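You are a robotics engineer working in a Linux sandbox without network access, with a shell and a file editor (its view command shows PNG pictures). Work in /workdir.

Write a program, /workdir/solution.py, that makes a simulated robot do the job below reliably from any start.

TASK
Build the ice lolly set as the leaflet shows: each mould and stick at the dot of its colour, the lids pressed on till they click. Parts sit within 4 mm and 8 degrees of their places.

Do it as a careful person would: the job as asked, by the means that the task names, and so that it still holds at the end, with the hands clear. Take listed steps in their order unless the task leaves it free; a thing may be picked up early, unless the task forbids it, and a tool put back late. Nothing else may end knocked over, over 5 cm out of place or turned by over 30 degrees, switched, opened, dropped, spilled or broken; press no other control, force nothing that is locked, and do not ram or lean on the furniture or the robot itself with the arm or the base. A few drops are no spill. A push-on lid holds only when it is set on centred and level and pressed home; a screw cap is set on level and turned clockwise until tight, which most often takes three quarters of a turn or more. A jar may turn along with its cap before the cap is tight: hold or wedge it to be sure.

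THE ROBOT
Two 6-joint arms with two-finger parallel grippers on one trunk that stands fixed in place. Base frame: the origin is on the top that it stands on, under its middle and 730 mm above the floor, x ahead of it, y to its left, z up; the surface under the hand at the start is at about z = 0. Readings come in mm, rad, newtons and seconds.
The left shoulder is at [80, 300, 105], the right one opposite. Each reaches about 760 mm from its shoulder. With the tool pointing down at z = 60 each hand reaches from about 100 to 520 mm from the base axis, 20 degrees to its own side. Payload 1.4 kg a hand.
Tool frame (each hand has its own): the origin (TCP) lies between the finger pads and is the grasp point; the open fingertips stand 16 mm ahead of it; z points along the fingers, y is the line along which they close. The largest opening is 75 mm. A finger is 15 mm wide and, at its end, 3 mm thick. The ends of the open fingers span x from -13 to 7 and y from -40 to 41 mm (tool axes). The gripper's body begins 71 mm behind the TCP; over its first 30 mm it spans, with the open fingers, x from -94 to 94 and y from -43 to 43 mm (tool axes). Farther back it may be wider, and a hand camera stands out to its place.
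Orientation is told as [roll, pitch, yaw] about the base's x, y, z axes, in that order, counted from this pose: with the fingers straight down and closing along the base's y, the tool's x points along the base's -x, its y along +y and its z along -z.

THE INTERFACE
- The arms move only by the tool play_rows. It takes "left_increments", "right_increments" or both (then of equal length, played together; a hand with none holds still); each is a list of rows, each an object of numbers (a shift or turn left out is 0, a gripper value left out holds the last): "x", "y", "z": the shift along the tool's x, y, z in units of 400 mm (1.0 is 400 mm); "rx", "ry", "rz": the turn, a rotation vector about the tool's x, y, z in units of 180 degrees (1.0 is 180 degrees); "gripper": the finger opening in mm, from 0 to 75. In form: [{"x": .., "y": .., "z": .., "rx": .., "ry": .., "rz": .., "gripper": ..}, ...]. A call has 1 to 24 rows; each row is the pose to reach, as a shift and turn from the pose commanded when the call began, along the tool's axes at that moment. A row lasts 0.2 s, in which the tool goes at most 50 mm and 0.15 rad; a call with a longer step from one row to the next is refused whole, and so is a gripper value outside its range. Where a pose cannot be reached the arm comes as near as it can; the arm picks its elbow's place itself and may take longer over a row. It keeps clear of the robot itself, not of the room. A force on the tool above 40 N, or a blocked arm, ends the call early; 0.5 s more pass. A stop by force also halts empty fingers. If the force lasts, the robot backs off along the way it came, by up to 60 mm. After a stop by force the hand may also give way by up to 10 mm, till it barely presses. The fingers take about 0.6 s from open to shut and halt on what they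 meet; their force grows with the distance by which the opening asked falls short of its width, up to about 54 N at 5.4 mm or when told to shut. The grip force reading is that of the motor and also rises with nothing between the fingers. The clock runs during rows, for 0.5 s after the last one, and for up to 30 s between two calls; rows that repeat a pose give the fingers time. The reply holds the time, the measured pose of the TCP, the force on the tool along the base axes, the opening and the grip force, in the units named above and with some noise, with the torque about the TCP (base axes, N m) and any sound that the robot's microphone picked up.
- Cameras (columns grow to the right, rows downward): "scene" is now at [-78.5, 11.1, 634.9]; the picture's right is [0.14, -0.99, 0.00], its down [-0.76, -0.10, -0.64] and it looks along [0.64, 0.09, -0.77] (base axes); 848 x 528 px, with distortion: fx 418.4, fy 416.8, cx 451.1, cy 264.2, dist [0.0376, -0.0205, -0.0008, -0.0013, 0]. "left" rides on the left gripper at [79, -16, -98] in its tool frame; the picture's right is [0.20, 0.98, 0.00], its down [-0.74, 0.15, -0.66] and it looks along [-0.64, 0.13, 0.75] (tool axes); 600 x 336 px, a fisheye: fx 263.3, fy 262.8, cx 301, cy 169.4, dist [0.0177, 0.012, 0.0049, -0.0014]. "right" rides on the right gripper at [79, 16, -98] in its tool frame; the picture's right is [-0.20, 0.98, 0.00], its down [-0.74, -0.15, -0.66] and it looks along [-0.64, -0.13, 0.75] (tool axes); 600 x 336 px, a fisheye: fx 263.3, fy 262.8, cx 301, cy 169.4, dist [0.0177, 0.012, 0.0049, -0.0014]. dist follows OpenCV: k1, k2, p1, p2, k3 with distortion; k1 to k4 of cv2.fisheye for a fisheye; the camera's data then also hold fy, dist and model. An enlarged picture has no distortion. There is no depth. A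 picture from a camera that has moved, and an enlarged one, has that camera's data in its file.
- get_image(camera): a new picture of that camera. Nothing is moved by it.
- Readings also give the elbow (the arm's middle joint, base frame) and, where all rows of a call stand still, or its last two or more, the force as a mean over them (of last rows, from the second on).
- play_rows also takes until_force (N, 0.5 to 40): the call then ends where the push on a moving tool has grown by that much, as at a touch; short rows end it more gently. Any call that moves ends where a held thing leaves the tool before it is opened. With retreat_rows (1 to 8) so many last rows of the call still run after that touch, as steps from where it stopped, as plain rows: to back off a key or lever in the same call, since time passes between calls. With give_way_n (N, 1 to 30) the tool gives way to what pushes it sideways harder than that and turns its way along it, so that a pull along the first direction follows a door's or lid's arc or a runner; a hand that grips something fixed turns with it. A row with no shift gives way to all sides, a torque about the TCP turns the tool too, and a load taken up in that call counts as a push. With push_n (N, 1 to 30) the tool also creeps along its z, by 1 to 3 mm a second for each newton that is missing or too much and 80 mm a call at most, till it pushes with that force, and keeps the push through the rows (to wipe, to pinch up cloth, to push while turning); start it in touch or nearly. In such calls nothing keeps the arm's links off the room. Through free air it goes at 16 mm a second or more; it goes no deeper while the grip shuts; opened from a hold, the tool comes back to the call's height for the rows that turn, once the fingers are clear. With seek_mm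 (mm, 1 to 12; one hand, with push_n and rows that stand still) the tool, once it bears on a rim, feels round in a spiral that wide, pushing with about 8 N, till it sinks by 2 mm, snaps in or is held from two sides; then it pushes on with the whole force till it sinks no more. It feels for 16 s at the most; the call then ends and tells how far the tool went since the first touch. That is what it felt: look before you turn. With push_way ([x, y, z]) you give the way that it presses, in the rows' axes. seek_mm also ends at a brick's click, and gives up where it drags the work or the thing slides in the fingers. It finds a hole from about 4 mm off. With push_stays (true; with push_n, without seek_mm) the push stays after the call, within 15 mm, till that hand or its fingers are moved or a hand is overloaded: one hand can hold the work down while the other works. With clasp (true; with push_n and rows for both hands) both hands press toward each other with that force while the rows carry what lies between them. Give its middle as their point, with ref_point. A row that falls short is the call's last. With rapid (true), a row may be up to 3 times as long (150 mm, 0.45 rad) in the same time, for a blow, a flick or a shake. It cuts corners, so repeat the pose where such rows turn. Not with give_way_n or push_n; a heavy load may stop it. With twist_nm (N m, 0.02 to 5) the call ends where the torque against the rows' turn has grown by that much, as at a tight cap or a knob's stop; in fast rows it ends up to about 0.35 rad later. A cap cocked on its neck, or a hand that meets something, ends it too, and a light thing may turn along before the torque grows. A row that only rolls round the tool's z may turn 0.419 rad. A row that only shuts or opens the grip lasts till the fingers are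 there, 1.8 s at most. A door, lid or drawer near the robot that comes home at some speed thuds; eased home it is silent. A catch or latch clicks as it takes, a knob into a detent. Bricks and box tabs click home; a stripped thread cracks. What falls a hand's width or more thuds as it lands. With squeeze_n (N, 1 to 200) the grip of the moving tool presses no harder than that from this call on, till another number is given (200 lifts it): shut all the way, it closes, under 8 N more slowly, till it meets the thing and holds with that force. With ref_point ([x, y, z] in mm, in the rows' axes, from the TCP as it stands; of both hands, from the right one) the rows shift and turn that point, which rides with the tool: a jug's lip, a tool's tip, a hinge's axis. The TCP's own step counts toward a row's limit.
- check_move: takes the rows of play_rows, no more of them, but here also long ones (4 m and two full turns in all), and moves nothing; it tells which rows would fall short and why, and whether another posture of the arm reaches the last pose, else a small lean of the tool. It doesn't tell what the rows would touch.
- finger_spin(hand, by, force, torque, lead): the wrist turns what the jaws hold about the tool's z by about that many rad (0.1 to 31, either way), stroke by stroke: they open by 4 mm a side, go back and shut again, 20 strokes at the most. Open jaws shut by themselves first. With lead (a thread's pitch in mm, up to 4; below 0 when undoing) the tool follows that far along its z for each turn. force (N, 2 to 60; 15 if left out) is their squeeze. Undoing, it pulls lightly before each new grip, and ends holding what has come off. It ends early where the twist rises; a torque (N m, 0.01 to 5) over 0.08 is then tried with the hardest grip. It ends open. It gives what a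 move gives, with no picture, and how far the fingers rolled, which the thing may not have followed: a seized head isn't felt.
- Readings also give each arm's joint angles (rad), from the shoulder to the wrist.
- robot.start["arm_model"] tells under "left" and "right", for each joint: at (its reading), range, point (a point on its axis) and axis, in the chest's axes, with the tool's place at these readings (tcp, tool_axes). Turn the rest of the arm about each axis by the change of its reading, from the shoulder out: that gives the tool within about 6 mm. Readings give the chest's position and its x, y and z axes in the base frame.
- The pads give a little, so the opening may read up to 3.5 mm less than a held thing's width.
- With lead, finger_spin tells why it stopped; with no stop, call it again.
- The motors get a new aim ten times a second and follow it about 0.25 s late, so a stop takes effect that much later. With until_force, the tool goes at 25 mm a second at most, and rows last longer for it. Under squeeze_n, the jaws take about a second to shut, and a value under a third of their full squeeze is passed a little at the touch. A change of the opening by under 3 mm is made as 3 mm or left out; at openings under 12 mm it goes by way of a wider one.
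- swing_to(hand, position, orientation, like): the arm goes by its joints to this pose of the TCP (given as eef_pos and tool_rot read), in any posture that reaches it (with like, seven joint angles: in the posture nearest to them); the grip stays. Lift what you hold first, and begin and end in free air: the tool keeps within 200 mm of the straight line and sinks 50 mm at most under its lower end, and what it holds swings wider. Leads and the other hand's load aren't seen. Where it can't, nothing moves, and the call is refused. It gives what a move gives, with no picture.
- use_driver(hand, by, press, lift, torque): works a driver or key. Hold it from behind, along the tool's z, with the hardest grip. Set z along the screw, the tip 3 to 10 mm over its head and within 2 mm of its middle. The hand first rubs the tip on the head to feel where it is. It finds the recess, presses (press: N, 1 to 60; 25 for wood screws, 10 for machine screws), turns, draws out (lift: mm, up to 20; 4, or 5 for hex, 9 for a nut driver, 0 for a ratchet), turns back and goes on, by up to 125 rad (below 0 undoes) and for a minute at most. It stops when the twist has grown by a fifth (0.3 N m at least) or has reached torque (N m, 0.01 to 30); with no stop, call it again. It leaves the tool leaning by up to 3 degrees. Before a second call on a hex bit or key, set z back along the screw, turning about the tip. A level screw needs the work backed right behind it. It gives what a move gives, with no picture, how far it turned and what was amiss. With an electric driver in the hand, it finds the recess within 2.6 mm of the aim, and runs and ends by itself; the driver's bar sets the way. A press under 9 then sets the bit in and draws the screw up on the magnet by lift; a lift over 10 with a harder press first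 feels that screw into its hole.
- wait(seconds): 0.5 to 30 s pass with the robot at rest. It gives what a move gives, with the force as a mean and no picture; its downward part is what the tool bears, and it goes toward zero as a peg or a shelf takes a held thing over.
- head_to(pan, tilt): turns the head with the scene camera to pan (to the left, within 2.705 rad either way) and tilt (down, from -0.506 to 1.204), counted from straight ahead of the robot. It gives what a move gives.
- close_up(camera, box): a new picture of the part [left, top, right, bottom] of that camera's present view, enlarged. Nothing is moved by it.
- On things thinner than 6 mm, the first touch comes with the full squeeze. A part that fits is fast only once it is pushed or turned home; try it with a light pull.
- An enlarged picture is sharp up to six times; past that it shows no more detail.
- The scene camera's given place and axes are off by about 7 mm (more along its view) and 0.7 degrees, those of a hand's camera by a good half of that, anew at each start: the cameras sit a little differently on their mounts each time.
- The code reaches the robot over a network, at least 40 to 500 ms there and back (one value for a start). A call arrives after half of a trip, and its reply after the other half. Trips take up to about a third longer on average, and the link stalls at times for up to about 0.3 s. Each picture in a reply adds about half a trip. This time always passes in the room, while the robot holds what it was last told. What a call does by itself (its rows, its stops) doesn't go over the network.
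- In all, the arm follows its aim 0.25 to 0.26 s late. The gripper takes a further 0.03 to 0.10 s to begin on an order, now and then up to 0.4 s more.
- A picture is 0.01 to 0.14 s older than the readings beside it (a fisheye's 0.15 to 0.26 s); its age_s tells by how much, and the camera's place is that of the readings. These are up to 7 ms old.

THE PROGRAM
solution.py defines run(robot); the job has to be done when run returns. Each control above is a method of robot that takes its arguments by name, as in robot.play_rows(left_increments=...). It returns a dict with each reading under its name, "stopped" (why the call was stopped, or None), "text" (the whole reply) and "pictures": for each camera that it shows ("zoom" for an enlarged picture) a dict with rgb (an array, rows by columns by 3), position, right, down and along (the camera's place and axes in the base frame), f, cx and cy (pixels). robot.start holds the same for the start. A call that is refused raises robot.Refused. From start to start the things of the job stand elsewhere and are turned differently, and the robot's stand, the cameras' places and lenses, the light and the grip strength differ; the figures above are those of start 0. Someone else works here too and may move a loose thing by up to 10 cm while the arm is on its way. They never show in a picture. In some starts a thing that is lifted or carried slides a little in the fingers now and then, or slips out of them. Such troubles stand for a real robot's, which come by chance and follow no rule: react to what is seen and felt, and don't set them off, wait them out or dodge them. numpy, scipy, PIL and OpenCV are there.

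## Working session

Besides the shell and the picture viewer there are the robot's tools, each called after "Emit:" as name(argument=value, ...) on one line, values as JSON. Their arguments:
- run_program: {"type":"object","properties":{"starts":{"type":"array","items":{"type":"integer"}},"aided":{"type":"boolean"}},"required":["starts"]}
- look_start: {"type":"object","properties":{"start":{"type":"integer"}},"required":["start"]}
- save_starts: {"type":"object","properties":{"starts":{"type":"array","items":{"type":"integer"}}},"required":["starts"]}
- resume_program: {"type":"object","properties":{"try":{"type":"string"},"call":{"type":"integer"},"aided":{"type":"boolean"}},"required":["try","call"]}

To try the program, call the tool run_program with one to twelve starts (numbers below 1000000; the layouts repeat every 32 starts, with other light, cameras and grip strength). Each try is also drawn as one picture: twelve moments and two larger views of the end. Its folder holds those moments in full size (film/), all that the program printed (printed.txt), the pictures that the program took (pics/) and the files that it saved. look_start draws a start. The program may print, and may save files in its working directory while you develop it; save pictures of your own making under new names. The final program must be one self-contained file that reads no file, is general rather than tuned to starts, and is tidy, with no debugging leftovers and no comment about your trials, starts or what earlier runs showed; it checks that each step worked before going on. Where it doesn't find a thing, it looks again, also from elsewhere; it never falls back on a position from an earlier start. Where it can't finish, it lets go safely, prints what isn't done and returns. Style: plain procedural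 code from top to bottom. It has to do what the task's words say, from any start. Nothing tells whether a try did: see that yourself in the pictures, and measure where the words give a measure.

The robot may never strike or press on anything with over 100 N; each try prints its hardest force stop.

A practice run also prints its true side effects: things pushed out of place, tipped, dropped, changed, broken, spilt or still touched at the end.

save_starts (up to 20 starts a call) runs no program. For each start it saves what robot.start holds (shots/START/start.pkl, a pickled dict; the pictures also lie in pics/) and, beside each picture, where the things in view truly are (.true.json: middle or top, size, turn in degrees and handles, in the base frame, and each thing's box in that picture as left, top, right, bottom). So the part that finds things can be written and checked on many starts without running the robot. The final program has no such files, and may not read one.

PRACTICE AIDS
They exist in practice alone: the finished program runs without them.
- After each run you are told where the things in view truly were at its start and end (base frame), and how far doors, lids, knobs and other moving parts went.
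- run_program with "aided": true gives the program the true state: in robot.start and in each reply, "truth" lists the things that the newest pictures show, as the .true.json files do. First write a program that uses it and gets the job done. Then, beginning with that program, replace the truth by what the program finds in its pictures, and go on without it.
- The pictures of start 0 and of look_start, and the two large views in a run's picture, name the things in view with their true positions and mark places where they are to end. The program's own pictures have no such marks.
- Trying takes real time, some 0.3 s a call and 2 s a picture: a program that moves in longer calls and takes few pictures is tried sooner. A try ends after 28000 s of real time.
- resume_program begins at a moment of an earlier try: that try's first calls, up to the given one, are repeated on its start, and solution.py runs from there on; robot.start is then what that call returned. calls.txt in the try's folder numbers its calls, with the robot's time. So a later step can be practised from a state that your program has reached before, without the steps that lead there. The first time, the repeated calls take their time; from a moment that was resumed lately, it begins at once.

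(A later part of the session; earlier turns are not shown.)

Emit:
run_program(starts=[188,189,190,191,192,193,194,200,201,202,208,212])

```text
start 188: the program ran to its end; ended at 1089 s after 810 calls; force stops 0; side effects: none; picture: runs/065_start188/film.png
truly, at the start (base frame, mm): lolly stand base middle [377.0, 7.0, 13.0], turned -100.0 degrees; end frame middle [391.0, -313.0, 43.0], turned -2.0 degrees; end frame middle [456.0, -315.0, 43.0], turned -2.0 degrees; mould deck middle [364.0, -216.0, 24.0], turned -2.0 degrees; lolly mould middle [426.0, 460.0, 38.0], turned 42.0 degrees; lolly stick middle [445.0, 294.0, 58.0], turned 0.0 degrees; lolly mould middle [544.0, 326.0, 38.0], turned 137.0 degrees; lolly stick middle [337.0, 294.0, 58.0], turned 0.0 degrees; lolly mould middle [341.0, 460.0, 38.0], turned 17.0 degrees; lolly stick middle [499.0, 294.0, 58.0], turned 0.0 degrees; lolly mould middle [467.0, 393.0, 47.0], turned -143.0 degrees; lolly stick middle [391.0, 294.0, 58.0], turned 0.0 degrees; lolly mould middle [289.0, 429.0, 38.0], turned -84.0 degrees; lolly stick middle [283.0, 294.0, 58.0], turned 0.0 degrees; lolly filler middle [308.0, -341.0, 41.0], turned 48.0 degrees; drip lid middle [311.0, 242.0, 17.0], turned 34.0 degrees
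truly, at the end (base frame, mm): lolly stand base middle [377.0, 7.0, 13.0], turned -100.0 degrees; end frame middle [400.0, 137.0, 46.0], turned 80.0 degrees; end frame middle [355.0, -123.0, 46.0], turned 80.0 degrees; mould deck middle [377.0, 7.0, 65.0], turned -100.0 degrees; lolly mould middle [394.0, 105.0, 50.0], turned -100.0 degrees; lolly stick middle [394.0, 106.0, 85.0], turned -100.0 degrees; lolly mould middle [388.0, 66.0, 50.0], turned 80.0 degrees; lolly stick middle [387.0, 66.0, 85.0], turned -100.0 degrees; lolly mould middle [381.0, 27.0, 50.0], turned -100.0 degrees; lolly stick middle [381.0, 27.0, 85.0], turned -100.0 degrees; lolly mould middle [373.0, -13.0, 50.0], turned 80.0 degrees; lolly stick middle [373.0, -12.0, 85.0], turned -100.0 degrees; lolly mould middle [367.0, -52.0, 50.0], turned 80.0 degrees; lolly stick middle [366.0, -52.0, 85.0], turned -100.0 degrees; lolly filler middle [359.0, -93.0, 66.0], turned 129.0 degrees; drip lid middle [394.0, 105.0, 89.0], turned -100.0 degrees
Trying again: the white lid has moved
Trying again: the white lid has moved
The set is built.
seated 19 calls 810 real 1061

start 189: the program ran to its end; ended at 1267 s after 797 calls; force stops 0; side effects: none; picture: runs/065_start189/film.png
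truly, at the start (base frame, mm): lolly stand base middle [410.0, -22.0, 13.0], turned -91.0 degrees; end frame middle [378.0, -349.0, 43.0], turned -9.0 degrees; end frame middle [442.0, -359.0, 43.0], turned -9.0 degrees; mould deck middle [363.0, -249.0, 24.0], turned -9.0 degrees; lolly mould middle [377.0, 447.0, 38.0], turned -177.0 degrees; lolly stick middle [443.0, 294.0, 58.0], turned 0.0 degrees; lolly mould middle [517.0, 439.0, 38.0], turned -1.0 degrees; lolly stick middle [337.0, 294.0, 58.0], turned 0.0 degrees; lolly mould middle [336.0, 368.0, 47.0], turned 0.0 degrees; lolly stick middle [499.0, 294.0, 58.0], turned 0.0 degrees; lolly mould middle [439.0, 443.0, 38.0], turned 7.0 degrees; lolly stick middle [391.0, 294.0, 58.0], turned 0.0 degrees; lolly mould middle [226.0, 342.0, 38.0], turned -93.0 degrees; lolly stick middle [283.0, 294.0, 58.0], turned 0.0 degrees; lolly filler middle [595.0, -293.0, 32.0], turned -173.0 degrees; drip lid middle [336.0, 216.0, 17.0], turned 0.0 degrees
truly, at the end (base frame, mm): lolly stand base middle [410.0, -22.0, 13.0], turned -91.0 degrees; end frame middle [412.0, 110.0, 46.0], turned 89.0 degrees; end frame middle [408.0, -155.0, 46.0], turned 89.0 degrees; mould deck middle [410.0, -23.0, 65.0], turned -91.0 degrees; lolly mould middle [412.0, 77.0, 50.0], turned 89.0 degrees; lolly stick middle [412.0, 77.0, 85.0], turned -90.0 degrees; lolly mould middle [410.0, 37.0, 50.0], turned -91.0 degrees; lolly stick middle [410.0, 36.0, 85.0], turned -91.0 degrees; lolly mould middle [411.0, -3.0, 50.0], turned -91.0 degrees; lolly stick middle [411.0, -3.0, 85.0], turned -91.0 degrees; lolly mould middle [409.0, -43.0, 50.0], turned -91.0 degrees; lolly stick middle [410.0, -43.0, 85.0], turned -91.0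 degrees; lolly mould middle [409.0, -83.0, 50.0], turned 89.0 degrees; lolly stick middle [410.0, -83.0, 85.0], turned -91.0 degrees; lolly filler middle [409.0, -124.0, 66.0], turned -104.0 degrees; drip lid middle [409.0, -43.0, 89.0], turned -91.0 degrees
The set is built.
seated 19 calls 797 real 1092

start 190: the program ran to its end; ended at 1279 s after 829 calls; force stops 0; side effects: none; picture: runs/065_start190/film.png
truly, at the start (base frame, mm): lolly stand base middle [400.0, -5.0, 13.0], turned -94.0 degrees; end frame middle [401.0, -316.0, 43.0], turned 5.0 degrees; end frame middle [466.0, -311.0, 43.0], turned 5.0 degrees; mould deck middle [363.0, -223.0, 24.0], turned 5.0 degrees; lolly mould middle [390.0, 368.0, 47.0], turned 0.0 degrees; lolly stick middle [443.0, 294.0, 58.0], turned 0.0 degrees; lolly mould middle [600.0, 349.0, 11.0], turned 6.0 degrees; lolly stick middle [337.0, 294.0, 58.0], turned 0.0 degrees; lolly mould middle [344.0, 438.0, 38.0], turned 133.0 degrees; lolly stick middle [499.0, 294.0, 58.0], turned 0.0 degrees; lolly mould middle [472.0, 423.0, 38.0], turned -110.0 degrees; lolly stick middle [391.0, 294.0, 58.0], turned 0.0 degrees; lolly mould middle [194.0, 401.0, 19.0], turned -80.0 degrees; lolly stick middle [283.0, 294.0, 58.0], turned 0.0 degrees; lolly filler middle [262.0, -310.0, 41.0], turned 146.0 degrees; drip lid middle [336.0, 195.0, 17.0], turned -97.0 degrees
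truly, at the end (base frame, mm): lolly stand base middle [400.0, -5.0, 13.0], turned -94.0 degrees; end frame middle [409.0, 127.0, 46.0], turned 86.0 degrees; end frame middle [392.0, -137.0, 46.0], turned 86.0 degrees; mould deck middle [401.0, -6.0, 65.0], turned -94.0 degrees; lolly mould middle [407.0, 94.0, 50.0], turned -93.0 degrees; lolly stick middle [408.0, 94.0, 85.0], turned -93.0 degrees; lolly mould middle [405.0, 54.0, 50.0], turned -94.0 degrees; lolly stick middle [405.0, 54.0, 85.0], turned -93.0 degrees; lolly mould middle [402.0, 14.0, 50.0], turned 86.0 degrees; lolly stick middle [403.0, 13.0, 85.0], turned -92.0 degrees; lolly mould middle [400.0, -26.0, 50.0], turned -94.0 degrees; lolly stick middle [400.0, -26.0, 85.0], turned -92.0 degrees; lolly mould middle [397.0, -66.0, 50.0], turned -94.0 degrees; lolly stick middle [397.0, -67.0, 85.0], turned -93.0 degrees; lolly filler middle [394.0, -107.0, 66.0], turned -28.0 degrees; drip lid middle [405.0, 54.0, 89.0], turned 87.0 degrees
The set is built.
seated 19 calls 829 real 1178

start 191: the program ran to its end; ended at 883 s after 773 calls; force stops 0; side effects: none; picture: runs/065_start191/film.png
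truly, at the start (base frame, mm): lolly stand base middle [325.0, 51.0, 13.0], turned -82.0 degrees; end frame middle [370.0, -266.0, 43.0], turned 0.0 degrees; end frame middle [435.0, -266.0, 43.0], turned 0.0 degrees; mould deck middle [340.0, -170.0, 24.0], turned 0.0 degrees; lolly mould middle [314.0, 474.0, 38.0], turned -62.0 degrees; lolly stick middle [393.0, 344.0, 58.0], turned 0.0 degrees; lolly mould middle [428.0, 487.0, 38.0], turned -103.0 degrees; lolly stick middle [287.0, 344.0, 58.0], turned 0.0 degrees; lolly mould middle [286.0, 418.0, 47.0], turned 0.0 degrees; lolly stick middle [449.0, 344.0, 58.0], turned 0.0 degrees; lolly mould middle [394.0, 418.0, 47.0], turned 0.0 degrees; lolly stick middle [341.0, 344.0, 58.0], turned 0.0 degrees; lolly mould middle [214.0, 502.0, 38.0], turned -154.0 degrees; lolly stick middle [233.0, 344.0, 58.0], turned 0.0 degrees; lolly filler middle [476.0, -362.0, 32.0], turned 115.0 degrees; drip lid middle [285.0, 239.0, 17.0], turned -95.0 degrees
truly, at the end (base frame, mm): lolly stand base middle [325.0, 51.0, 13.0], turned -82.0 degrees; end frame middle [307.0, 181.0, 46.0], turned 98.0 degrees; end frame middle [345.0, -80.0, 46.0], turned 98.0 degrees; mould deck middle [326.0, 50.0, 65.0], turned -82.0 degrees; lolly mould middle [312.0, 149.0, 50.0], turned -82.0 degrees; lolly stick middle [312.0, 148.0, 85.0], turned -81.0 degrees; lolly mould middle [318.0, 109.0, 50.0], turned 98.0 degrees; lolly stick middle [318.0, 109.0, 85.0], turned -81.0 degrees; lolly mould middle [324.0, 69.0, 50.0], turned -82.0 degrees; lolly stick middle [324.0, 69.0, 85.0], turned -82.0 degrees; lolly mould middle [330.0, 30.0, 50.0], turned -82.0 degrees; lolly stick middle [330.0, 30.0, 85.0], turned -82.0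 degrees; lolly mould middle [335.0, -10.0, 50.0], turned 98.0 degrees; lolly stick middle [336.0, -10.0, 85.0], turned -81.0 degrees; lolly filler middle [342.0, -51.0, 66.0], turned -163.0 degrees; drip lid middle [335.0, -10.0, 89.0], turned 98.0 degrees
Trying again: the left arm was stopped: out of reach
The set is built.
seated 19 calls 773 real 926

start 192: the program ran to its end; ended at 1066 s after 804 calls; force stops 0; side effects: none; picture: runs/065_start192/film.png
truly, at the start (base frame, mm): lolly stand base middle [322.0, 51.0, 13.0], turned -81.0 degrees; end frame middle [370.0, -266.0, 43.0], turned 0.0 degrees; end frame middle [435.0, -266.0, 43.0], turned 0.0 degrees; mould deck middle [340.0, -170.0, 24.0], turned 0.0 degrees; lolly mould middle [379.0, 516.0, 38.0], turned 46.0 degrees; lolly stick middle [393.0, 344.0, 58.0], turned 0.0 degrees; lolly mould middle [540.0, 356.0, 11.0], turned 164.0 degrees; lolly stick middle [287.0, 344.0, 58.0], turned 0.0 degrees; lolly mould middle [295.0, 473.0, 38.0], turned -112.0 degrees; lolly stick middle [449.0, 344.0, 58.0], turned 0.0 degrees; lolly mould middle [394.0, 418.0, 47.0], turned 0.0 degrees; lolly stick middle [341.0, 344.0, 58.0], turned 0.0 degrees; lolly mould middle [208.0, 483.0, 38.0], turned -105.0 degrees; lolly stick middle [233.0, 344.0, 58.0], turned 0.0 degrees; lolly filler middle [392.0, -364.0, 32.0], turned -83.0 degrees; drip lid middle [286.0, 266.0, 17.0], turned 0.0 degrees
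truly, at the end (base frame, mm): lolly stand base middle [322.0, 51.0, 13.0], turned -81.0 degrees; end frame middle [343.0, -79.0, 46.0], turned 99.0 degrees; end frame middle [301.0, 181.0, 46.0], turned 99.0 degrees; mould deck middle [321.0, 50.0, 65.0], turned -81.0 degrees; lolly mould middle [306.0, 149.0, 50.0], turned -81.0 degrees; lolly stick middle [306.0, 148.0, 85.0], turned -80.0 degrees; lolly mould middle [312.0, 110.0, 50.0], turned 99.0 degrees; lolly stick middle [312.0, 110.0, 85.0], turned -81.0 degrees; lolly mould middle [318.0, 70.0, 50.0], turned 99.0 degrees; lolly stick middle [318.0, 70.0, 85.0], turned -80.0 degrees; lolly mould middle [325.0, 30.0, 50.0], turned -81.0 degrees; lolly stick middle [325.0, 30.0, 85.0], turned -81.0 degrees; lolly mould middle [331.0, -9.0, 50.0], turned 99.0 degrees; lolly stick middle [332.0, -10.0, 85.0], turned -81.0 degrees; lolly filler middle [337.0, -51.0, 66.0], turned 95.0 degrees; drip lid middle [331.0, -9.0, 89.0], turned -81.0 degrees
The set is built.
seated 19 calls 804 real 1016

start 193: the program ran to its end; ended at 1169 s after 835 calls; force stops 0; side effects: none; picture: runs/065_start193/film.png
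truly, at the start (base frame, mm): lolly stand base middle [331.0, 42.0, 13.0], turned -79.0 degrees; end frame middle [370.0, -266.0, 43.0], turned 0.0 degrees; end frame middle [435.0, -266.0, 43.0], turned 0.0 degrees; mould deck middle [340.0, -170.0, 24.0], turned 0.0 degrees; lolly mould middle [360.0, 466.0, 38.0], turned -90.0 degrees; lolly stick middle [393.0, 344.0, 58.0], turned 0.0 degrees; lolly mould middle [527.0, 409.0, 38.0], turned -147.0 degrees; lolly stick middle [287.0, 344.0, 58.0], turned 0.0 degrees; lolly mould middle [280.0, 500.0, 38.0], turned -67.0 degrees; lolly stick middle [449.0, 344.0, 58.0], turned 0.0 degrees; lolly mould middle [394.0, 418.0, 47.0], turned 0.0 degrees; lolly stick middle [341.0, 344.0, 58.0], turned 0.0 degrees; lolly mould middle [233.0, 489.0, 11.0], turned -89.0 degrees; lolly stick middle [233.0, 344.0, 58.0], turned 0.0 degrees; lolly filler middle [281.0, -351.0, 32.0], turned 62.0 degrees; drip lid middle [282.0, 291.0, 17.0], turned -12.0 degrees
truly, at the end (base frame, mm): lolly stand base middle [331.0, 42.0, 13.0], turned -79.0 degrees; end frame middle [305.0, 171.0, 46.0], turned 101.0 degrees; end frame middle [357.0, -88.0, 46.0], turned 101.0 degrees; mould deck middle [330.0, 42.0, 65.0], turned -79.0 degrees; lolly mould middle [310.0, 140.0, 50.0], turned -78.0 degrees; lolly stick middle [311.0, 141.0, 85.0], turned -78.0 degrees; lolly mould middle [319.0, 101.0, 50.0], turned 101.0 degrees; lolly stick middle [318.0, 101.0, 85.0], turned -79.0 degrees; lolly mould middle [326.0, 61.0, 50.0], turned -79.0 degrees; lolly stick middle [326.0, 61.0, 85.0], turned -79.0 degrees; lolly mould middle [334.0, 22.0, 50.0], turned -79.0 degrees; lolly stick middle [334.0, 22.0, 85.0], turned -79.0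 degrees; lolly mould middle [343.0, -17.0, 50.0], turned 101.0 degrees; lolly stick middle [343.0, -17.0, 85.0], turned -78.0 degrees; lolly filler middle [350.0, -58.0, 66.0], turned -111.0 degrees; drip lid middle [343.0, -17.0, 89.0], turned -79.0 degrees
Trying again: no lid can be taken hold of
Trying again: the white lid is not where it was
The set is built.
seated 19 calls 835 real 1131

start 194: the program ran to its end; ended at 935 s after 830 calls; force stops 0; side effects: none; picture: runs/065_start194/film.png
truly, at the start (base frame, mm): lolly stand base middle [386.0, -3.0, 13.0], turned -89.0 degrees; end frame middle [410.0, -310.0, 43.0], turned 0.0 degrees; end frame middle [475.0, -311.0, 43.0], turned 0.0 degrees; mould deck middle [380.0, -214.0, 24.0], turned 0.0 degrees; lolly mould middle [390.0, 368.0, 47.0], turned 0.0 degrees; lolly stick middle [443.0, 294.0, 58.0], turned 0.0 degrees; lolly mould middle [535.0, 438.0, 38.0], turned 162.0 degrees; lolly stick middle [337.0, 294.0, 58.0], turned 0.0 degrees; lolly mould middle [366.0, 466.0, 38.0], turned -159.0 degrees; lolly stick middle [499.0, 294.0, 58.0], turned 0.0 degrees; lolly mould middle [441.0, 437.0, 38.0], turned -73.0 degrees; lolly stick middle [391.0, 294.0, 58.0], turned 0.0 degrees; lolly mould middle [228.0, 401.0, 38.0], turned 149.0 degrees; lolly stick middle [283.0, 294.0, 58.0], turned 0.0 degrees; lolly filler middle [192.0, -365.0, 32.0], turned -11.0 degrees; drip lid middle [336.0, 216.0, 17.0], turned 0.0 degrees
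truly, at the end (base frame, mm): lolly stand base middle [386.0, -3.0, 13.0], turned -89.0 degrees; end frame middle [384.0, 129.0, 46.0], turned 91.0 degrees; end frame middle [387.0, -135.0, 46.0], turned 91.0 degrees; mould deck middle [386.0, -4.0, 65.0], turned -89.0 degrees; lolly mould middle [384.0, 96.0, 50.0], turned -89.0 degrees; lolly stick middle [384.0, 96.0, 85.0], turned -89.0 degrees; lolly mould middle [385.0, 56.0, 50.0], turned 91.0 degrees; lolly stick middle [385.0, 56.0, 85.0], turned -89.0 degrees; lolly mould middle [386.0, 16.0, 50.0], turned 91.0 degrees; lolly stick middle [386.0, 16.0, 85.0], turned -89.0 degrees; lolly mould middle [386.0, -24.0, 50.0], turned -89.0 degrees; lolly stick middle [386.0, -24.0, 85.0], turned -88.0 degrees; lolly mould middle [387.0, -63.0, 50.0], turned 91.0 degrees; lolly stick middle [387.0, -63.0, 85.0], turned -87.0 degrees; lolly filler middle [387.0, -106.0, 66.0], turned 159.0 degrees; drip lid middle [387.0, -63.0, 89.0], turned -89.0 degrees
Trying again: the purple stick is not in its place
The set is built.
seated 19 calls 830 real 970

start 200: the program ran to its end; ended at 937 s after 815 calls; force stops 0; side effects: none; picture: runs/065_start200/film.png
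truly, at the start (base frame, mm): lolly stand base middle [330.0, 50.0, 13.0], turned -90.0 degrees; end frame middle [359.0, -290.0, 43.0], turned -5.0 degrees; end frame middle [424.0, -296.0, 43.0], turned -5.0 degrees; mould deck middle [337.0, -192.0, 24.0], turned -5.0 degrees; lolly mould middle [342.0, 437.0, 47.0], turned 0.0 degrees; lolly stick middle [395.0, 364.0, 58.0], turned 0.0 degrees; lolly mould middle [499.0, 405.0, 38.0], turned 138.0 degrees; lolly stick middle [289.0, 363.0, 58.0], turned 0.0 degrees; lolly mould middle [286.0, 509.0, 11.0], turned 84.0 degrees; lolly stick middle [451.0, 364.0, 58.0], turned 0.0 degrees; lolly mould middle [430.0, 508.0, 11.0], turned -87.0 degrees; lolly stick middle [343.0, 363.0, 58.0], turned 0.0 degrees; lolly mould middle [188.0, 473.0, 38.0], turned -23.0 degrees; lolly stick middle [235.0, 363.0, 58.0], turned 0.0 degrees; lolly filler middle [276.0, -359.0, 13.0], turned -161.0 degrees; drip lid middle [253.0, 274.0, 17.0], turned -4.0 degrees
truly, at the end (base frame, mm): lolly stand base middle [330.0, 50.0, 13.0], turned -90.0 degrees; end frame middle [330.0, 182.0, 46.0], turned 90.0 degrees; end frame middle [330.0, -82.0, 46.0], turned 90.0 degrees; mould deck middle [330.0, 49.0, 65.0], turned -90.0 degrees; lolly mould middle [330.0, 149.0, 50.0], turned -90.0 degrees; lolly stick middle [331.0, 149.0, 85.0], turned -89.0 degrees; lolly mould middle [330.0, 109.0, 50.0], turned 90.0 degrees; lolly stick middle [330.0, 109.0, 85.0], turned -90.0 degrees; lolly mould middle [330.0, 69.0, 50.0], turned -90.0 degrees; lolly stick middle [329.0, 69.0, 85.0], turned -89.0 degrees; lolly mould middle [330.0, 30.0, 50.0], turned -90.0 degrees; lolly stick middle [330.0, 29.0, 85.0], turned -90.0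 degrees; lolly mould middle [331.0, -11.0, 50.0], turned 90.0 degrees; lolly stick middle [331.0, -11.0, 85.0], turned -89.0 degrees; lolly filler middle [331.0, -53.0, 66.0], turned -2.0 degrees; drip lid middle [331.0, -11.0, 89.0], turned 90.0 degrees
The set is built.
seated 19 calls 815 real 1046

start 201: the program ran to its end; ended at 1272 s after 827 calls; force stops 0; side effects: none; picture: runs/065_start201/film.png
truly, at the start (base frame, mm): lolly stand base middle [380.0, 63.0, 13.0], turned -90.0 degrees; end frame middle [393.0, -276.0, 43.0], turned 7.0 degrees; end frame middle [457.0, -267.0, 43.0], turned 7.0 degrees; mould deck middle [351.0, -184.0, 24.0], turned 7.0 degrees; lolly mould middle [390.0, 418.0, 47.0], turned 0.0 degrees; lolly stick middle [443.0, 344.0, 58.0], turned 0.0 degrees; lolly mould middle [593.0, 417.0, 11.0], turned 171.0 degrees; lolly stick middle [337.0, 344.0, 58.0], turned 0.0 degrees; lolly mould middle [336.0, 418.0, 47.0], turned 0.0 degrees; lolly stick middle [499.0, 344.0, 58.0], turned 0.0 degrees; lolly mould middle [409.0, 481.0, 38.0], turned 116.0 degrees; lolly stick middle [391.0, 344.0, 58.0], turned 0.0 degrees; lolly mould middle [270.0, 468.0, 38.0], turned 128.0 degrees; lolly stick middle [283.0, 344.0, 58.0], turned 0.0 degrees; lolly filler middle [494.0, -55.0, 32.0], turned 151.0 degrees; drip lid middle [336.0, 266.0, 17.0], turned 0.0 degrees
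truly, at the end (base frame, mm): lolly stand base middle [380.0, 63.0, 13.0], turned -90.0 degrees; end frame middle [379.0, -69.0, 46.0], turned 90.0 degrees; end frame middle [380.0, 195.0, 46.0], turned 90.0 degrees; mould deck middle [380.0, 63.0, 65.0], turned -90.0 degrees; lolly mould middle [380.0, 163.0, 50.0], turned -90.0 degrees; lolly stick middle [380.0, 163.0, 85.0], turned -90.0 degrees; lolly mould middle [380.0, 123.0, 50.0], turned 90.0 degrees; lolly stick middle [380.0, 123.0, 85.0], turned -91.0 degrees; lolly mould middle [380.0, 83.0, 50.0], turned -90.0 degrees; lolly stick middle [379.0, 83.0, 85.0], turned -89.0 degrees; lolly mould middle [379.0, 43.0, 50.0], turned 90.0 degrees; lolly stick middle [379.0, 43.0, 85.0], turned -89.0 degrees; lolly mould middle [379.0, 3.0, 50.0], turned 90.0 degrees; lolly stick middle [379.0, 3.0, 85.0], turned -90.0 degrees; lolly filler middle [380.0, -39.0, 66.0], turned 149.0 degrees; drip lid middle [380.0, 163.0, 89.0], turned 90.0 degrees
Trying again: the white lid is not where it was
The set is built.
seated 19 calls 827 real 1138

start 202: the program ran to its end; ended at 1336 s after 1124 calls; force stops 0; side effects: none; picture: runs/065_start202/film.png
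truly, at the start (base frame, mm): lolly stand base middle [378.0, -4.0, 13.0], turned -83.0 degrees; end frame middle [411.0, -310.0, 43.0], turned 1.0 degrees; end frame middle [476.0, -310.0, 43.0], turned 1.0 degrees; mould deck middle [380.0, -215.0, 24.0], turned 1.0 degrees; lolly mould middle [378.0, 460.0, 38.0], turned 137.0 degrees; lolly stick middle [443.0, 294.0, 58.0], turned 0.0 degrees; lolly mould middle [529.0, 453.0, 11.0], turned 70.0 degrees; lolly stick middle [337.0, 294.0, 58.0], turned 0.0 degrees; lolly mould middle [336.0, 368.0, 47.0], turned 0.0 degrees; lolly stick middle [499.0, 294.0, 58.0], turned 0.0 degrees; lolly mould middle [460.0, 457.0, 38.0], turned -44.0 degrees; lolly stick middle [391.0, 294.0, 58.0], turned 0.0 degrees; lolly mould middle [202.0, 411.0, 38.0], turned -154.0 degrees; lolly stick middle [283.0, 294.0, 58.0], turned 0.0 degrees; lolly filler middle [431.0, -418.0, 32.0], turned -8.0 degrees; drip lid middle [336.0, 216.0, 17.0], turned 0.0 degrees
truly, at the end (base frame, mm): lolly stand base middle [378.0, -4.0, 13.0], turned -83.0 degrees; end frame middle [364.0, 127.0, 46.0], turned 96.0 degrees; end frame middle [393.0, -135.0, 46.0], turned 97.0 degrees; mould deck middle [378.0, -4.0, 65.0], turned -84.0 degrees; lolly mould middle [368.0, 95.0, 50.0], turned -84.0 degrees; lolly stick middle [367.0, 95.0, 85.0], turned -83.0 degrees; lolly mould middle [372.0, 56.0, 50.0], turned -84.0 degrees; lolly stick middle [372.0, 56.0, 85.0], turned -83.0 degrees; lolly mould middle [376.0, 16.0, 50.0], turned -83.0 degrees; lolly stick middle [376.0, 15.0, 85.0], turned -82.0 degrees; lolly mould middle [380.0, -24.0, 50.0], turned -84.0 degrees; lolly stick middle [380.0, -24.0, 85.0], turned -84.0 degrees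; lolly mould middle [385.0, -63.0, 50.0], turned 96.0 degrees; lolly stick middle [385.0, -64.0, 85.0], turned -82.0 degrees; lolly filler middle [390.0, -106.0, 66.0], turned 165.0 degrees; drip lid middle [385.0, -63.0, 89.0], turned -83.0 degrees
Trying again: the blue deck is not in its place
Trying again: the blue deck is not in its place
Trying again: the blue deck is not in its place
Trying again: the blue deck is not in its place
Trying again: the blue deck is not in its place
Trying again: the green mould lies badly in the fingers
Trying again: the white lid is not where it was
The set is built.
seated 19 calls 1124 real 1320

start 208: the program ran to its end; ended at 929 s after 807 calls; force stops 0; side effects: none; picture: runs/065_start208/film.png
truly, at the start (base frame, mm): lolly stand base middle [330.0, 50.0, 13.0], turned -90.0 degrees; end frame middle [370.0, -266.0, 43.0], turned 0.0 degrees; end frame middle [435.0, -266.0, 43.0], turned 0.0 degrees; mould deck middle [340.0, -170.0, 24.0], turned 0.0 degrees; lolly mould middle [309.0, 390.0, 47.0], turned -63.0 degrees; lolly stick middle [393.0, 344.0, 58.0], turned 0.0 degrees; lolly mould middle [529.0, 495.0, 11.0], turned 4.0 degrees; lolly stick middle [287.0, 344.0, 58.0], turned 0.0 degrees; lolly mould middle [309.0, 497.0, 11.0], turned -94.0 degrees; lolly stick middle [449.0, 344.0, 58.0], turned 0.0 degrees; lolly mould middle [394.0, 418.0, 47.0], turned 0.0 degrees; lolly stick middle [341.0, 344.0, 58.0], turned 0.0 degrees; lolly mould middle [232.0, 418.0, 47.0], turned 0.0 degrees; lolly stick middle [233.0, 344.0, 58.0], turned 0.0 degrees; lolly filler middle [355.0, -350.0, 32.0], turned -81.0 degrees; drip lid middle [286.0, 266.0, 17.0], turned 0.0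 degrees
truly, at the end (base frame, mm): lolly stand base middle [330.0, 50.0, 13.0], turned -90.0 degrees; end frame middle [330.0, 182.0, 46.0], turned 90.0 degrees; end frame middle [330.0, -82.0, 46.0], turned 90.0 degrees; mould deck middle [329.0, 50.0, 65.0], turned -90.0 degrees; lolly mould middle [329.0, 149.0, 50.0], turned -90.0 degrees; lolly stick middle [329.0, 149.0, 85.0], turned -90.0 degrees; lolly mould middle [329.0, 110.0, 50.0], turned -90.0 degrees; lolly stick middle [329.0, 110.0, 85.0], turned -90.0 degrees; lolly mould middle [329.0, 69.0, 50.0], turned -90.0 degrees; lolly stick middle [329.0, 69.0, 85.0], turned -89.0 degrees; lolly mould middle [329.0, 29.0, 50.0], turned -90.0 degrees; lolly stick middle [329.0, 29.0, 85.0], turned -89.0 degrees; lolly mould middle [329.0, -10.0, 50.0], turned -90.0 degrees; lolly stick middle [329.0, -10.0, 85.0], turned -90.0 degrees; lolly filler middle [329.0, -53.0, 66.0], turned -11.0 degrees; drip lid middle [329.0, -10.0, 89.0], turned -90.0 degrees
The set is built.
seated 19 calls 807 real 972

start 212: the program ran to its end; ended at 949 s after 876 calls; force stops 0; side effects: none; picture: runs/065_start212/film.png
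truly, at the start (base frame, mm): lolly stand base middle [403.0, -2.0, 13.0], turned -106.0 degrees; end frame middle [399.0, -338.0, 43.0], turned -7.0 degrees; end frame middle [463.0, -346.0, 43.0], turned -7.0 degrees; mould deck middle [381.0, -239.0, 24.0], turned -7.0 degrees; lolly mould middle [384.0, 453.0, 38.0], turned 158.0 degrees; lolly stick middle [443.0, 294.0, 58.0], turned 0.0 degrees; lolly mould middle [462.0, 441.0, 38.0], turned 103.0 degrees; lolly stick middle [337.0, 294.0, 58.0], turned 0.0 degrees; lolly mould middle [336.0, 368.0, 47.0], turned 0.0 degrees; lolly stick middle [499.0, 294.0, 58.0], turned 0.0 degrees; lolly mould middle [444.0, 368.0, 47.0], turned 0.0 degrees; lolly stick middle [391.0, 294.0, 58.0], turned 0.0 degrees; lolly mould middle [316.0, 442.0, 38.0], turned 154.0 degrees; lolly stick middle [283.0, 294.0, 58.0], turned 0.0 degrees; lolly filler middle [640.0, -291.0, 32.0], turned -64.0 degrees; drip lid middle [336.0, 216.0, 17.0], turned 0.0 degrees
truly, at the end (base frame, mm): lolly stand base middle [403.0, -2.0, 13.0], turned -106.0 degrees; end frame middle [439.0, 125.0, 46.0], turned 74.0 degrees; end frame middle [366.0, -129.0, 46.0], turned 74.0 degrees; mould deck middle [402.0, -3.0, 65.0], turned -106.0 degrees; lolly mould middle [430.0, 93.0, 50.0], turned 74.0 degrees; lolly stick middle [430.0, 93.0, 85.0], turned 74.0 degrees; lolly mould middle [419.0, 55.0, 50.0], turned 74.0 degrees; lolly stick middle [419.0, 54.0, 85.0], turned 74.0 degrees; lolly mould middle [407.0, 17.0, 50.0], turned -106.0 degrees; lolly stick middle [407.0, 16.0, 85.0], turned -106.0 degrees; lolly mould middle [396.0, -22.0, 50.0], turned -106.0 degrees; lolly stick middle [397.0, -22.0, 85.0], turned -105.0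 degrees; lolly mould middle [386.0, -60.0, 50.0], turned -106.0 degrees; lolly stick middle [386.0, -61.0, 85.0], turned -105.0 degrees; lolly filler middle [375.0, -101.0, 66.0], turned -13.0 degrees; drip lid middle [396.0, -22.0, 89.0], turned 74.0 degrees
The set is built.
seated 19 calls 876 real 1069
```

```bash
cd /workdir; wc -l src/*.py; ls runs | tail -15; grep -n -i "deck\|green mould" runs/065_start202/log.txt | head -80
```

```text
    97 src/p1_geometry.py
   196 src/p2_shapes.py
   169 src/p3_arm.py
   262 src/p4_vision.py
   388 src/p5_survey.py
   281 src/p6_motion.py
   243 src/p7_plan.py
   559 src/p8_work.py
  2195 total
064_start185
064_start186
064_start187
065_start188
065_start189
065_start190
065_start191
065_start192
065_start193
065_start194
065_start200
065_start201
065_start202
065_start208
065_start212
2:[19 10s 110r]     blue deck [ 398.2 -227.3    3. ] yaw 0.2 tilt 0.0 m 0.80/1360
12:[19 10s 110r]     green mould [379.2 455.1  37.5] yaw -223.3 tilt 0.0 m 0.89/203
103:[164 237s 281r] PLAN blue deck [ 382.2 -219.6   24. ] yaw 0.2 tilt 0.0 m 0.80/1360 x 0 right cost 1.6 skew 0 tilt 28 ['17 [ 0.  -6.6 11. ] [ 0.   0.5 -0.9]'] 
106:[168 242s 285r]   look come_to hand [-0.3 -0.8  1.  -0.5 -0.6 -0.2] | [-0.6  0.2  0.7 -0.6 -0.5  0.1] | deck 0.92/2404
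110:[176 251s 291r]   look see_held hand [-1.3  0.1  2.  -0.4  0.1 -0.3] | [-1.4  0.  -0.3 -0.1 -0.2 -0.1] | deck 0.96/1894
113:[181 256s 300r]   look aim hand [-0.9  1.1  0.1 -0.5 -0.1 -0.1] | [ 0.5  0.1 -0.6  0.2  0.1  0.1] [ 0.3 -1.4  0.   0.  -0.  -0. ] | deck 0.98/1975 base 0.64/2062 frame 0.98/199 frame 0.88/166
116:[186 261s 307r]   look aim hand [-0.5  0.5  0.1  0.1  0.1  0.1] | [-0. -0.  0. -0. -0. -0.] [-0.  -0.5  0.   0.  -0.   0. ] | deck 0.96/1962 base 0.65/2062 frame 0.97/198 frame 0.88/172
124:[201 279s 321r]   look place hand [-0.  -0.9  0.9 -0.2  0.1 -0.1] | [-1.  -0.4  2.8 -0.7  0.2 -0.1] | deck 0.98/2206 frame 0.62/160 frame 0.57/120
125:[201 279s 321r] FAILED blue deck [378.5  -7.   67.8] yaw -83.5 tilt 0.7 m 0.98/2206 off [ 0.  -0.4  2.8]
126:[201 279s 321r] PRINT Trying again: the blue deck is not in its place
128:[205 286s 327r] PLAN blue deck [378.5  -7.   67.8] yaw -83.5 tilt 0.7 m 0.98/2206 x 0 right cost 1.0 skew 0 tilt 20 ['17 [ 0.  -2.9  5. ] [ 0.   0.4 -0.9]'] 
131:[209 293s 331r]   look come_to hand [-2.1  0.6  2.9 -0.5  0.2 -0.2] | [0.3 0.1 0.2 0.1 0.1 0.1] | deck 0.96/2077
135:[218 302s 338r]   look see_held hand [-0.5  0.5  0.2 -0.2  0.  -0. ] | [ 0.5  0.2 -1.  -0.1 -0.1  0.1] | deck 0.97/2081
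138:[223 304s 345r]   look aim hand [-1.4  0.6 -0.3 -0.6  0.1 -0.2] | [ 0.3  0.  -0.3  0.1  0.2  0.1] [ 0.3 -1.4  0.   0.  -0.   0. ] | deck 0.97/2039 base 0.50/2086 frame 0.95/198 frame 0.77/162
141:[229 310s 350r]   look aim hand [-0.  -0.2  0.6 -0.2  0.1 -0.1] | [-0.1  0.   0.1 -0.  -0.2  0. ] [-0.2 -0.7  0.   0.  -0.  -0. ] | deck 0.98/2009 base 0.57/2044 frame 0.93/213 frame 0.83/152
149:[246 329s 365r]   look place hand [-0.4 -0.8  1.1 -0.1 -0.  -0.2] | [-1.  -0.5  2.5 -0.7  0.2 -0.1] | deck 0.97/2080 frame 0.76/151 frame 0.52/114
150:[246 329s 365r] FAILED blue deck [378.3  -6.8  67.6] yaw -83.5 tilt 0.7 m 0.97/2080 off [-0.1 -0.4  2.5]
151:[246 329s 365r] PRINT Trying again: the blue deck is not in its place
153:[250 336s 370r] PLAN blue deck [378.3  -6.8  67.6] yaw -83.5 tilt 0.7 m 0.97/2080 x 0 right cost 1.1 skew 0 tilt 26 ['17 [ 0.  -3.4  5.4] [ 0.   0.4 -0.9]'] 
156:[254 342s 375r]   look come_to hand [-1.8  0.7  1.9 -0.5  0.2 -0.1] | [ 0.2 -0.1  0.3  0.1  0.   0.1] | deck 0.98/2080
160:[260 349s 381r]   look see_held hand [-0.6  0.3  0.2 -0.3  0.1 -0.1] | [ 0.4  0.1  0.  -0.2 -0.1  0.2] | deck 0.95/2080
165:[268 352s 390r]   look aim hand [-1.1  0.7 -0.6 -0.6 -0.1 -0.1] | [ 0.3  0.  -0.5  0.2  0.3  0.1] [ 0.3 -1.5  0.   0.  -0.   0. ] | deck 0.96/2012 base 0.64/2158 frame 0.89/225 frame 0.95/207
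168:[275 359s 397r]   look aim hand [-0.8  0.3 -0.3 -0.1  0.1  0. ] | [ 0.  -0.   0.  -0.1  0.  -0.1] [-0.  -0.4  0.   0.  -0.  -0. ] | deck 0.97/1959 base 0.63/2149 frame 0.95/208 frame 0.79/166
173:[290 373s 409r]   look place hand [-0.5 -0.7  1.7  0.1  0.1 -0.2] | [-0.6 -0.3  2.8 -0.7  0.2 -0.3] | deck 0.98/2158 frame 0.62/159 frame 0.60/120
174:[290 373s 409r] FAILED blue deck [378.7  -6.7  67.8] yaw -83.6 tilt 0.7 m 0.98/2158 off [-0.3 -0.2  2.8]
175:[290 373s 409r] PRINT Trying again: the blue deck is not in its place
177:[294 380s 415r] PLAN blue deck [378.7  -6.7  67.8] yaw -83.6 tilt 0.7 m 0.98/2158 x 0 right cost 1.2 skew 0 tilt 39 ['17 [ 0.  -3.1  3.7] [ 0.   0.6 -0.8]'] 
180:[298 386s 419r]   look come_to hand [-2.1  1.1  2.1 -0.6  0.1 -0. ] | [ 0.4 -0.1  0.2  0.1  0.1  0.1] | deck 0.95/1961
184:[307 396s 426r]   look see_held hand [-0.3 -0.3  0.1 -0.2  0.1 -0.2] | [ 0.7  0.2 -0.5 -0.1 -0.1  0. ] | deck 0.90/1808
187:[312 397s 433r]   look aim hand [-1.1  0.8 -1.  -0.5  0.3 -0. ] | [ 0.   0.1 -0.2  0.1  0.2 -0. ] [ 0.4 -1.5  0.   0.  -0.   0. ] | deck 0.93/1769 base 0.68/2256 frame 0.93/330 frame 0.88/278
190:[317 402s 437r]   look aim hand [ 0.1 -0.3  0.3 -0.  -0.2 -0. ] | [-0.  -0.1  0.  -0.  -0.  -0. ] [-0.3 -0.6  0.   0.  -0.   0. ] | deck 0.94/1659 base 0.61/2224 frame 0.96/267 frame 0.90/220
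195:[331 415s 446r]   look place hand [-0.7  0.2  2.  -0.3  0.1 -0. ] | [-0.7  0.5  2.8 -0.6  0.2 -0.1] | deck 0.93/2012 frame 0.80/184 frame 0.73/148
196:[331 415s 446r] FAILED blue deck [378.1  -5.8  67.8] yaw -83.4 tilt 0.7 m 0.93/2012 off [-1.1 -0.3  2.8]
197:[331 415s 446r] PRINT Trying again: the blue deck is not in its place
199:[335 422s 451r] PLAN blue deck [378.1  -5.8  67.8] yaw -83.4 tilt 0.7 m 0.93/2012 x 0 left cost 1.3 skew 0 tilt 23 ['56 [-3.6  0.   6.6] [ 0.4  0.  -0.9]'] 
202:[339 429s 454r]   look come_to hand [-3.   1.3  1.5 -0.3  0.  -0.4] | [ 0.4 -0.1  0.2  0.1  0.1  0.1] | deck 0.99/2586
206:[345 435s 458r]   look see_held hand [-1.5  1.   1.3 -0.3 -0.1 -0.1] | [-0.3  1.2  0.9  0.2  0.1  0. ] | deck 0.97/2315
211:[353 439s 465r]   look aim hand [-2.7  1.6 -0.1 -0.6 -0.  -0.6] | [ 0.  -0.   0.   0.2  0.1 -0. ] [ 0.2 -1.1  0.   0.  -0.  -0. ] | deck 0.98/2294 base 0.62/1237 frame 0.95/55 frame 0.77/79
214:[360 445s 471r]   look aim hand [-1.2  0.9 -0.2  0.  -0.2 -0. ] | [ 0.   0.  -0.  -0.1  0.  -0. ] [-0.1 -0.4  0.   0.  -0.  -0. ] | deck 0.98/2211 base 0.66/1623 frame 1.00/55 frame 0.88/60
221:[379 465s 488r]   look place hand [-0.9  0.8  2.  -0.2 -0.1  0.1] | [-1.2  0.2  2.9 -0.7  0.2 -0.2] | deck 0.99/2693 frame 1.00/22 frame 0.39/64
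222:[379 465s 488r] FAILED blue deck [378.   -6.2  68. ] yaw -83.5 tilt 0.8 m 0.99/2693 off [-0.8 -1.   2.9]
223:[379 465s 488r] PRINT Trying again: the blue deck is not in its place
225:[383 472s 495r] PLAN blue deck [378.   -6.2  68. ] yaw -83.5 tilt 0.8 m 0.99/2693 x 0 right cost 1.2 skew 0 tilt 15 ['17 [ 0.  -4.5 11.7] [ 0.   0.3 -1. ]'] 
228:[387 478s 499r]   look come_to hand [-2.2  0.4  2.4 -0.5  0.2 -0.3] | [0.4 0.1 0.1 0.3 0.  0.2] | deck 0.97/2094
232:[393 485s 505r]   look see_held hand [-0.3  0.2  0.6 -0.3 -0.1 -0.1] | [ 0.8  0.1  0.3 -0.1  0.2  0.3] | deck 0.98/2146
235:[398 487s 512r]   look aim hand [-1.8  0.7  0.  -0.5 -0.2 -0.2] | [ 0.   0.1 -0.2  0.1  0.5  0. ] [ 0.3 -1.2  0.   0.  -0.  -0. ] | deck 0.97/2080 base 0.55/1834 frame 0.96/194 frame 0.79/132
238:[402 490s 517r]   look aim hand [-0.5 -0.2 -0.6  0.2 -0.4  0. ] | [ 0.2 -0.1 -0.1 -0.   0.3 -0.1] [-0.1 -0.4  0.   0.  -0.   0. ] | deck 0.96/2047 base 0.52/1763 frame 0.89/176 frame 0.93/135
243:[411 499s 524r]   look place hand [ 0.2  0.1  1.5 -0.2  0.3 -0. ] | [-0.1 -0.4  1.8 -0.5  0.2 -0.2] | deck 0.97/2121 frame 0.76/136 frame 0.69/115
244:[411 499s 524r] PLACED blue deck [379.4  -6.5  66.9] yaw -83.6 tilt 0.5 m 0.97/2121 off [-0.3  0.2  1.8]
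256:[431 526s 551r]   look aim hand [-2.   0.4  0.1 -0.1 -0.6 -0.2] | [ 0.1  0.  -0.2 -0.   0.1 -0.1] [-0.1 -0.2  0.   0.  -0.  -0. ] | mould 0.89/80 base 0.71/633 deck 0.97/1114
259:[436 531s 556r]   look aim hand [-0.8  1.1 -0.4 -0.3 -0.2 -0.2] | [-0.1 -0.   0.2 -0.  -0.   0. ] [ 0.  -0.2  0.   0.  -0.   0. ] | mould 0.94/78 base 0.63/570 deck 0.98/1014
266:[445 540s 565r]   look place hand [ 1.3  1.   1.7 -0.1  0.4 -0.2] | [ 0.7 -1.   2.  -2.7 -0.8 -0.2] | mould 0.93/133 deck 0.98/910
278:[463 562s 589r]   look aim hand [-2.6  1.1  0.1 -0.1 -0.4 -0.1] | [ 0.7  0.1 -0.9  0.7  0.2  0.7] [ 0.1 -0.8  0.   0.  -0.   0. ] | mould 0.75/288 base 0.79/952 deck 0.97/1602
281:[467 566s 594r]   look aim hand [-1.2  0.7 -1.4  0.1  0.1 -0. ] | [-0.1  0.   0.2 -0.  -0.2  0. ] [ 0.  -0.5  0.   0.  -0.  -0. ] | mould 0.66/290 base 0.74/1003 deck 0.96/1622
288:[479 578s 604r]   look place hand [ 0.3  0.4 -0.2 -0.   0.2 -0.1] | [ 0.4  0.1  0.8 -0.3  0.2  0. ] | mould 0.79/262 deck 0.97/1747
300:[498 605s 631r]   look aim hand [-3.6 -1.9 -1.4 -0.5 -0.4 -0.3] | [ 2.7 -0.   1.  -0.6  5.3  0.4] [-0.1  0.1  0.   0.  -0.   0.4] | mould 0.90/257 base 0.55/449 deck 0.93/803 mould 0.78/57 mould 0.81/224
303:[502 609s 635r]   look aim hand [ 1.6  0.7 -0.9 -0.  -0.2 -0.1] | [-0.  -0.   0.1 -0.1  0.1 -0.1] [0.2 0.7 0.  0.  0.  0.4] | mould 0.93/220 base 0.50/384 deck 0.76/265 mould 0.65/45 mould 0.87/152
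313:[525 636s 657r]   look place hand [-1.   0.4 -1.2 -0.1  0.1 -0.1] | [-0.7 -0.1  0.7 -0.7  0.2  0.3] | mould 0.97/140 deck 0.96/174
315:[527 636s 663r] PLAN green mould [379.2 455.1  37.5] yaw -223.3 tilt 0.0 m 0.89/203 x -100 left cost 4.2 skew 0 tilt 56 ['22 [ 0.   9.2 71.8] [ 0.  -0.8 -0.6]'] 
323:[538 656s 679r] FAILED green mould [378.  456.9  79. ] yaw -220.1 tilt 0.8 m 0.89/309 off [-360.1   54.8   29.8]
324:[538 656s 679r] PRINT Trying again: the green mould lies badly in the fingers
331:[553 684s 713r] PLAN green mould [225.4 -74.9  37.6] yaw -23.6 tilt 0.5 m 0.91/330 x -100 left cost 2.2 skew 0 tilt 18 ['40 [-5.   0.  77.2] [ 0.3  0.  -1. ]'] 
341:[569 704s 731r]   look aim hand [-1.2  2.   0.3 -0.5 -0.1 -0.2] | [ 0.7  0.1 -0.9  0.4  0.3  0.2] [ 0.3 -1.3  0.   0.  -0.  -0.6] | mould 0.75/292 base 0.74/829 frame 1.00/38 deck 0.97/1035
344:[575 709s 737r]   look aim hand [-1.1  1.5 -1.2 -0.1  0.1  0. ] | [-0.2  0.1  0.2  0.1  0.1  0.1] [ 0.1 -0.5  0.   0.  -0.  -0.1] | mould 0.75/301 base 0.65/885 frame 0.89/47 deck 0.98/979
351:[584 719s 746r]   look place hand [-0.4  0.8  0.2  0.1 -0.3  0.1] | [-0.2  0.9  0.2 -0.   0.2  0. ] | mould 0.81/211 deck 0.98/1033
352:[584 719s 746r] PLACED green mould [367.7  93.4  49.7] yaw -83.5 tilt 0.2 m 0.81/211 off [-0.7 -0.5  0.2]
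373:[622 776s 801r]   look aim hand [-1.8  2.2 -1.1 -0.6 -0.3 -0. ] | [ 1.4  0.  -1.9  0.5 -0.   0.4] [ 0.4 -0.4  0.   0.  -0.   0.2] | mould 0.81/254 base 0.46/342 deck 0.94/859 mould 0.91/271 mould 0.81/197
376:[626 780s 805r]   look aim hand [ 0.6 -0.1 -0.4 -0.1  0.3 -0.1] | [ 0.  -0.  -0.1  0.  -0.1  0.1] [-0.2 -0.3  0.   0.  -0.   0. ] | mould 0.72/246 base 0.40/501 deck 0.92/916 mould 0.87/271 mould 0.80/204
383:[635 789s 813r]   look place hand [-1.  -0.6 -0.7 -0.1 -0.   0.1] | [-1.5  0.3  1.1 -0.2  0.3  0. ] | mould 0.86/209 deck 0.96/824
406:[673 831s 861r]   look aim hand [-2.3  1.1 -0.  -0.3  0.2 -0.6] | [ 0.3 -0.1  1.5  0.2  0.6  0.1] [ 0.2 -0.5  0.  -0.  -0.   0.7] | lid 0.77/178 base 0.33/412 deck 0.92/738 mould 0.91/194 mould 0.91/241
409:[678 836s 866r]   look aim hand [-1.3  0.8 -1.7 -0.4 -0.  -0.2] | [-0.  -0.   0.1  0.  -0.1 -0. ] [-0.2  0.   0.   0.  -0.   0. ] | lid 0.81/182 base 0.25/531 deck 0.94/725 mould 0.69/92 mould 0.93/246
427:[709 873s 901r]   look aim hand [-2.3  1.   0.  -0.1 -0.1 -0.3] | [ 1.1 -0.4 -2.1  0.2 -2.7  0.1] [ 0.3 -0.7  0.   0.  -0.  -0.1] | lid 0.70/171 base 0.35/696 deck 0.91/1009 mould 0.67/55 mould 0.82/140 mould 0.88/277 lid 0.99/178
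430:[715 879s 906r]   look aim hand [-1.3  0.4 -1.1 -0.1  0.  -0.1] | [-0.1  0.   0.1  0.  -0.1 -0. ] [ 0.1 -0.   0.   0.  -0.   0. ] | lid 0.63/178 base 0.33/736 deck 0.88/867 mould 0.77/55 mould 0.80/97 mould 0.87/270 lid 0.98/190
448:[745 916s 945r]   look aim hand [-1.5  0.6 -0.1  0.  -0.3  0.2] | [-0.   0.   0.  -0.   0.2  0.1] [-0.1  0.4  0.   0.  -0.   0.4] | lid 0.88/211 base 0.52/726 deck 0.94/1034 mould 0.63/52 mould 0.83/147 mould 0.94/260 lid 0.94/184
451:[750 921s 950r]   look aim hand [-1.   0.6 -0.6  0.1 -0.1 -0.2] | [ 0.  -0.  -0.  -0.  -0.1  0. ] [-0.  0.  0.  0. -0.  0.] | lid 0.79/213 base 0.52/763 deck 0.92/1022 mould 0.68/49 mould 0.78/117 mould 0.91/265 lid 0.91/180
469:[779 956s 985r]   look aim hand [-1.4  0.8 -0.1  0.  -0.3  0. ] | [ 0.   0.2 -0.  -0.1  0.3 -0.1] [ 0.1 -0.2  0.  -0.  -0.   0. ] | lid 0.80/184 base 0.53/639 deck 0.95/912 mould 0.82/60 mould 0.85/171 mould 0.85/253 lid 0.84/203
472:[785 961s 991r]   look aim hand [-0.6  1.3 -0.4 -0.  -0.2  0.1] | [-0.2  0.   0.1 -0.  -0.1  0. ] [ 0.  0.  0.  0. -0.  0.] | lid 0.65/188 base 0.51/677 deck 0.92/899 mould 0.83/60 mould 0.82/112 mould 0.82/244 lid 0.87/196
490:[818 1000s 1031r]   look aim hand [-1.5 -2.2 -0.2 -0.3 -0.3 -0.4] | [ 0.1  0.   0.1 -0.1 -0.2  0. ] [-0.4 -0.4  0.  -0.  -0.   0.3] | lid 0.75/182 base 0.46/629 frame 1.00/47 deck 0.96/686 mould 0.70/75 mould 0.52/148 lid 0.97/224
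493:[823 1005s 1036r]   look aim hand [ 0.1  1.5 -0.4 -0.1  0.1  0.2] | [ 0.1 -0.  -0.   0.  -0.2  0. ] [ 0.1 -0.3  0.  -0.  -0.   0. ] | lid 0.80/169 base 0.42/589 frame 0.89/49 deck 0.94/583 mould 0.54/49 mould 0.55/127 lid 0.97/176
496:[837 1024s 1054r]   look aim hand [ 0.2  0.1 -1.   0.1 -0.3  0.1] | [ 0.1 -0.  -0.3 -0.  -0.   0. ] [ 0.   0.1  0.  -0.  -0.  -0.2] | lid 0.78/152 base 0.43/622 frame 1.00/44 deck 0.93/639 mould 0.49/73 mould 0.62/125 lid 0.96/199
```

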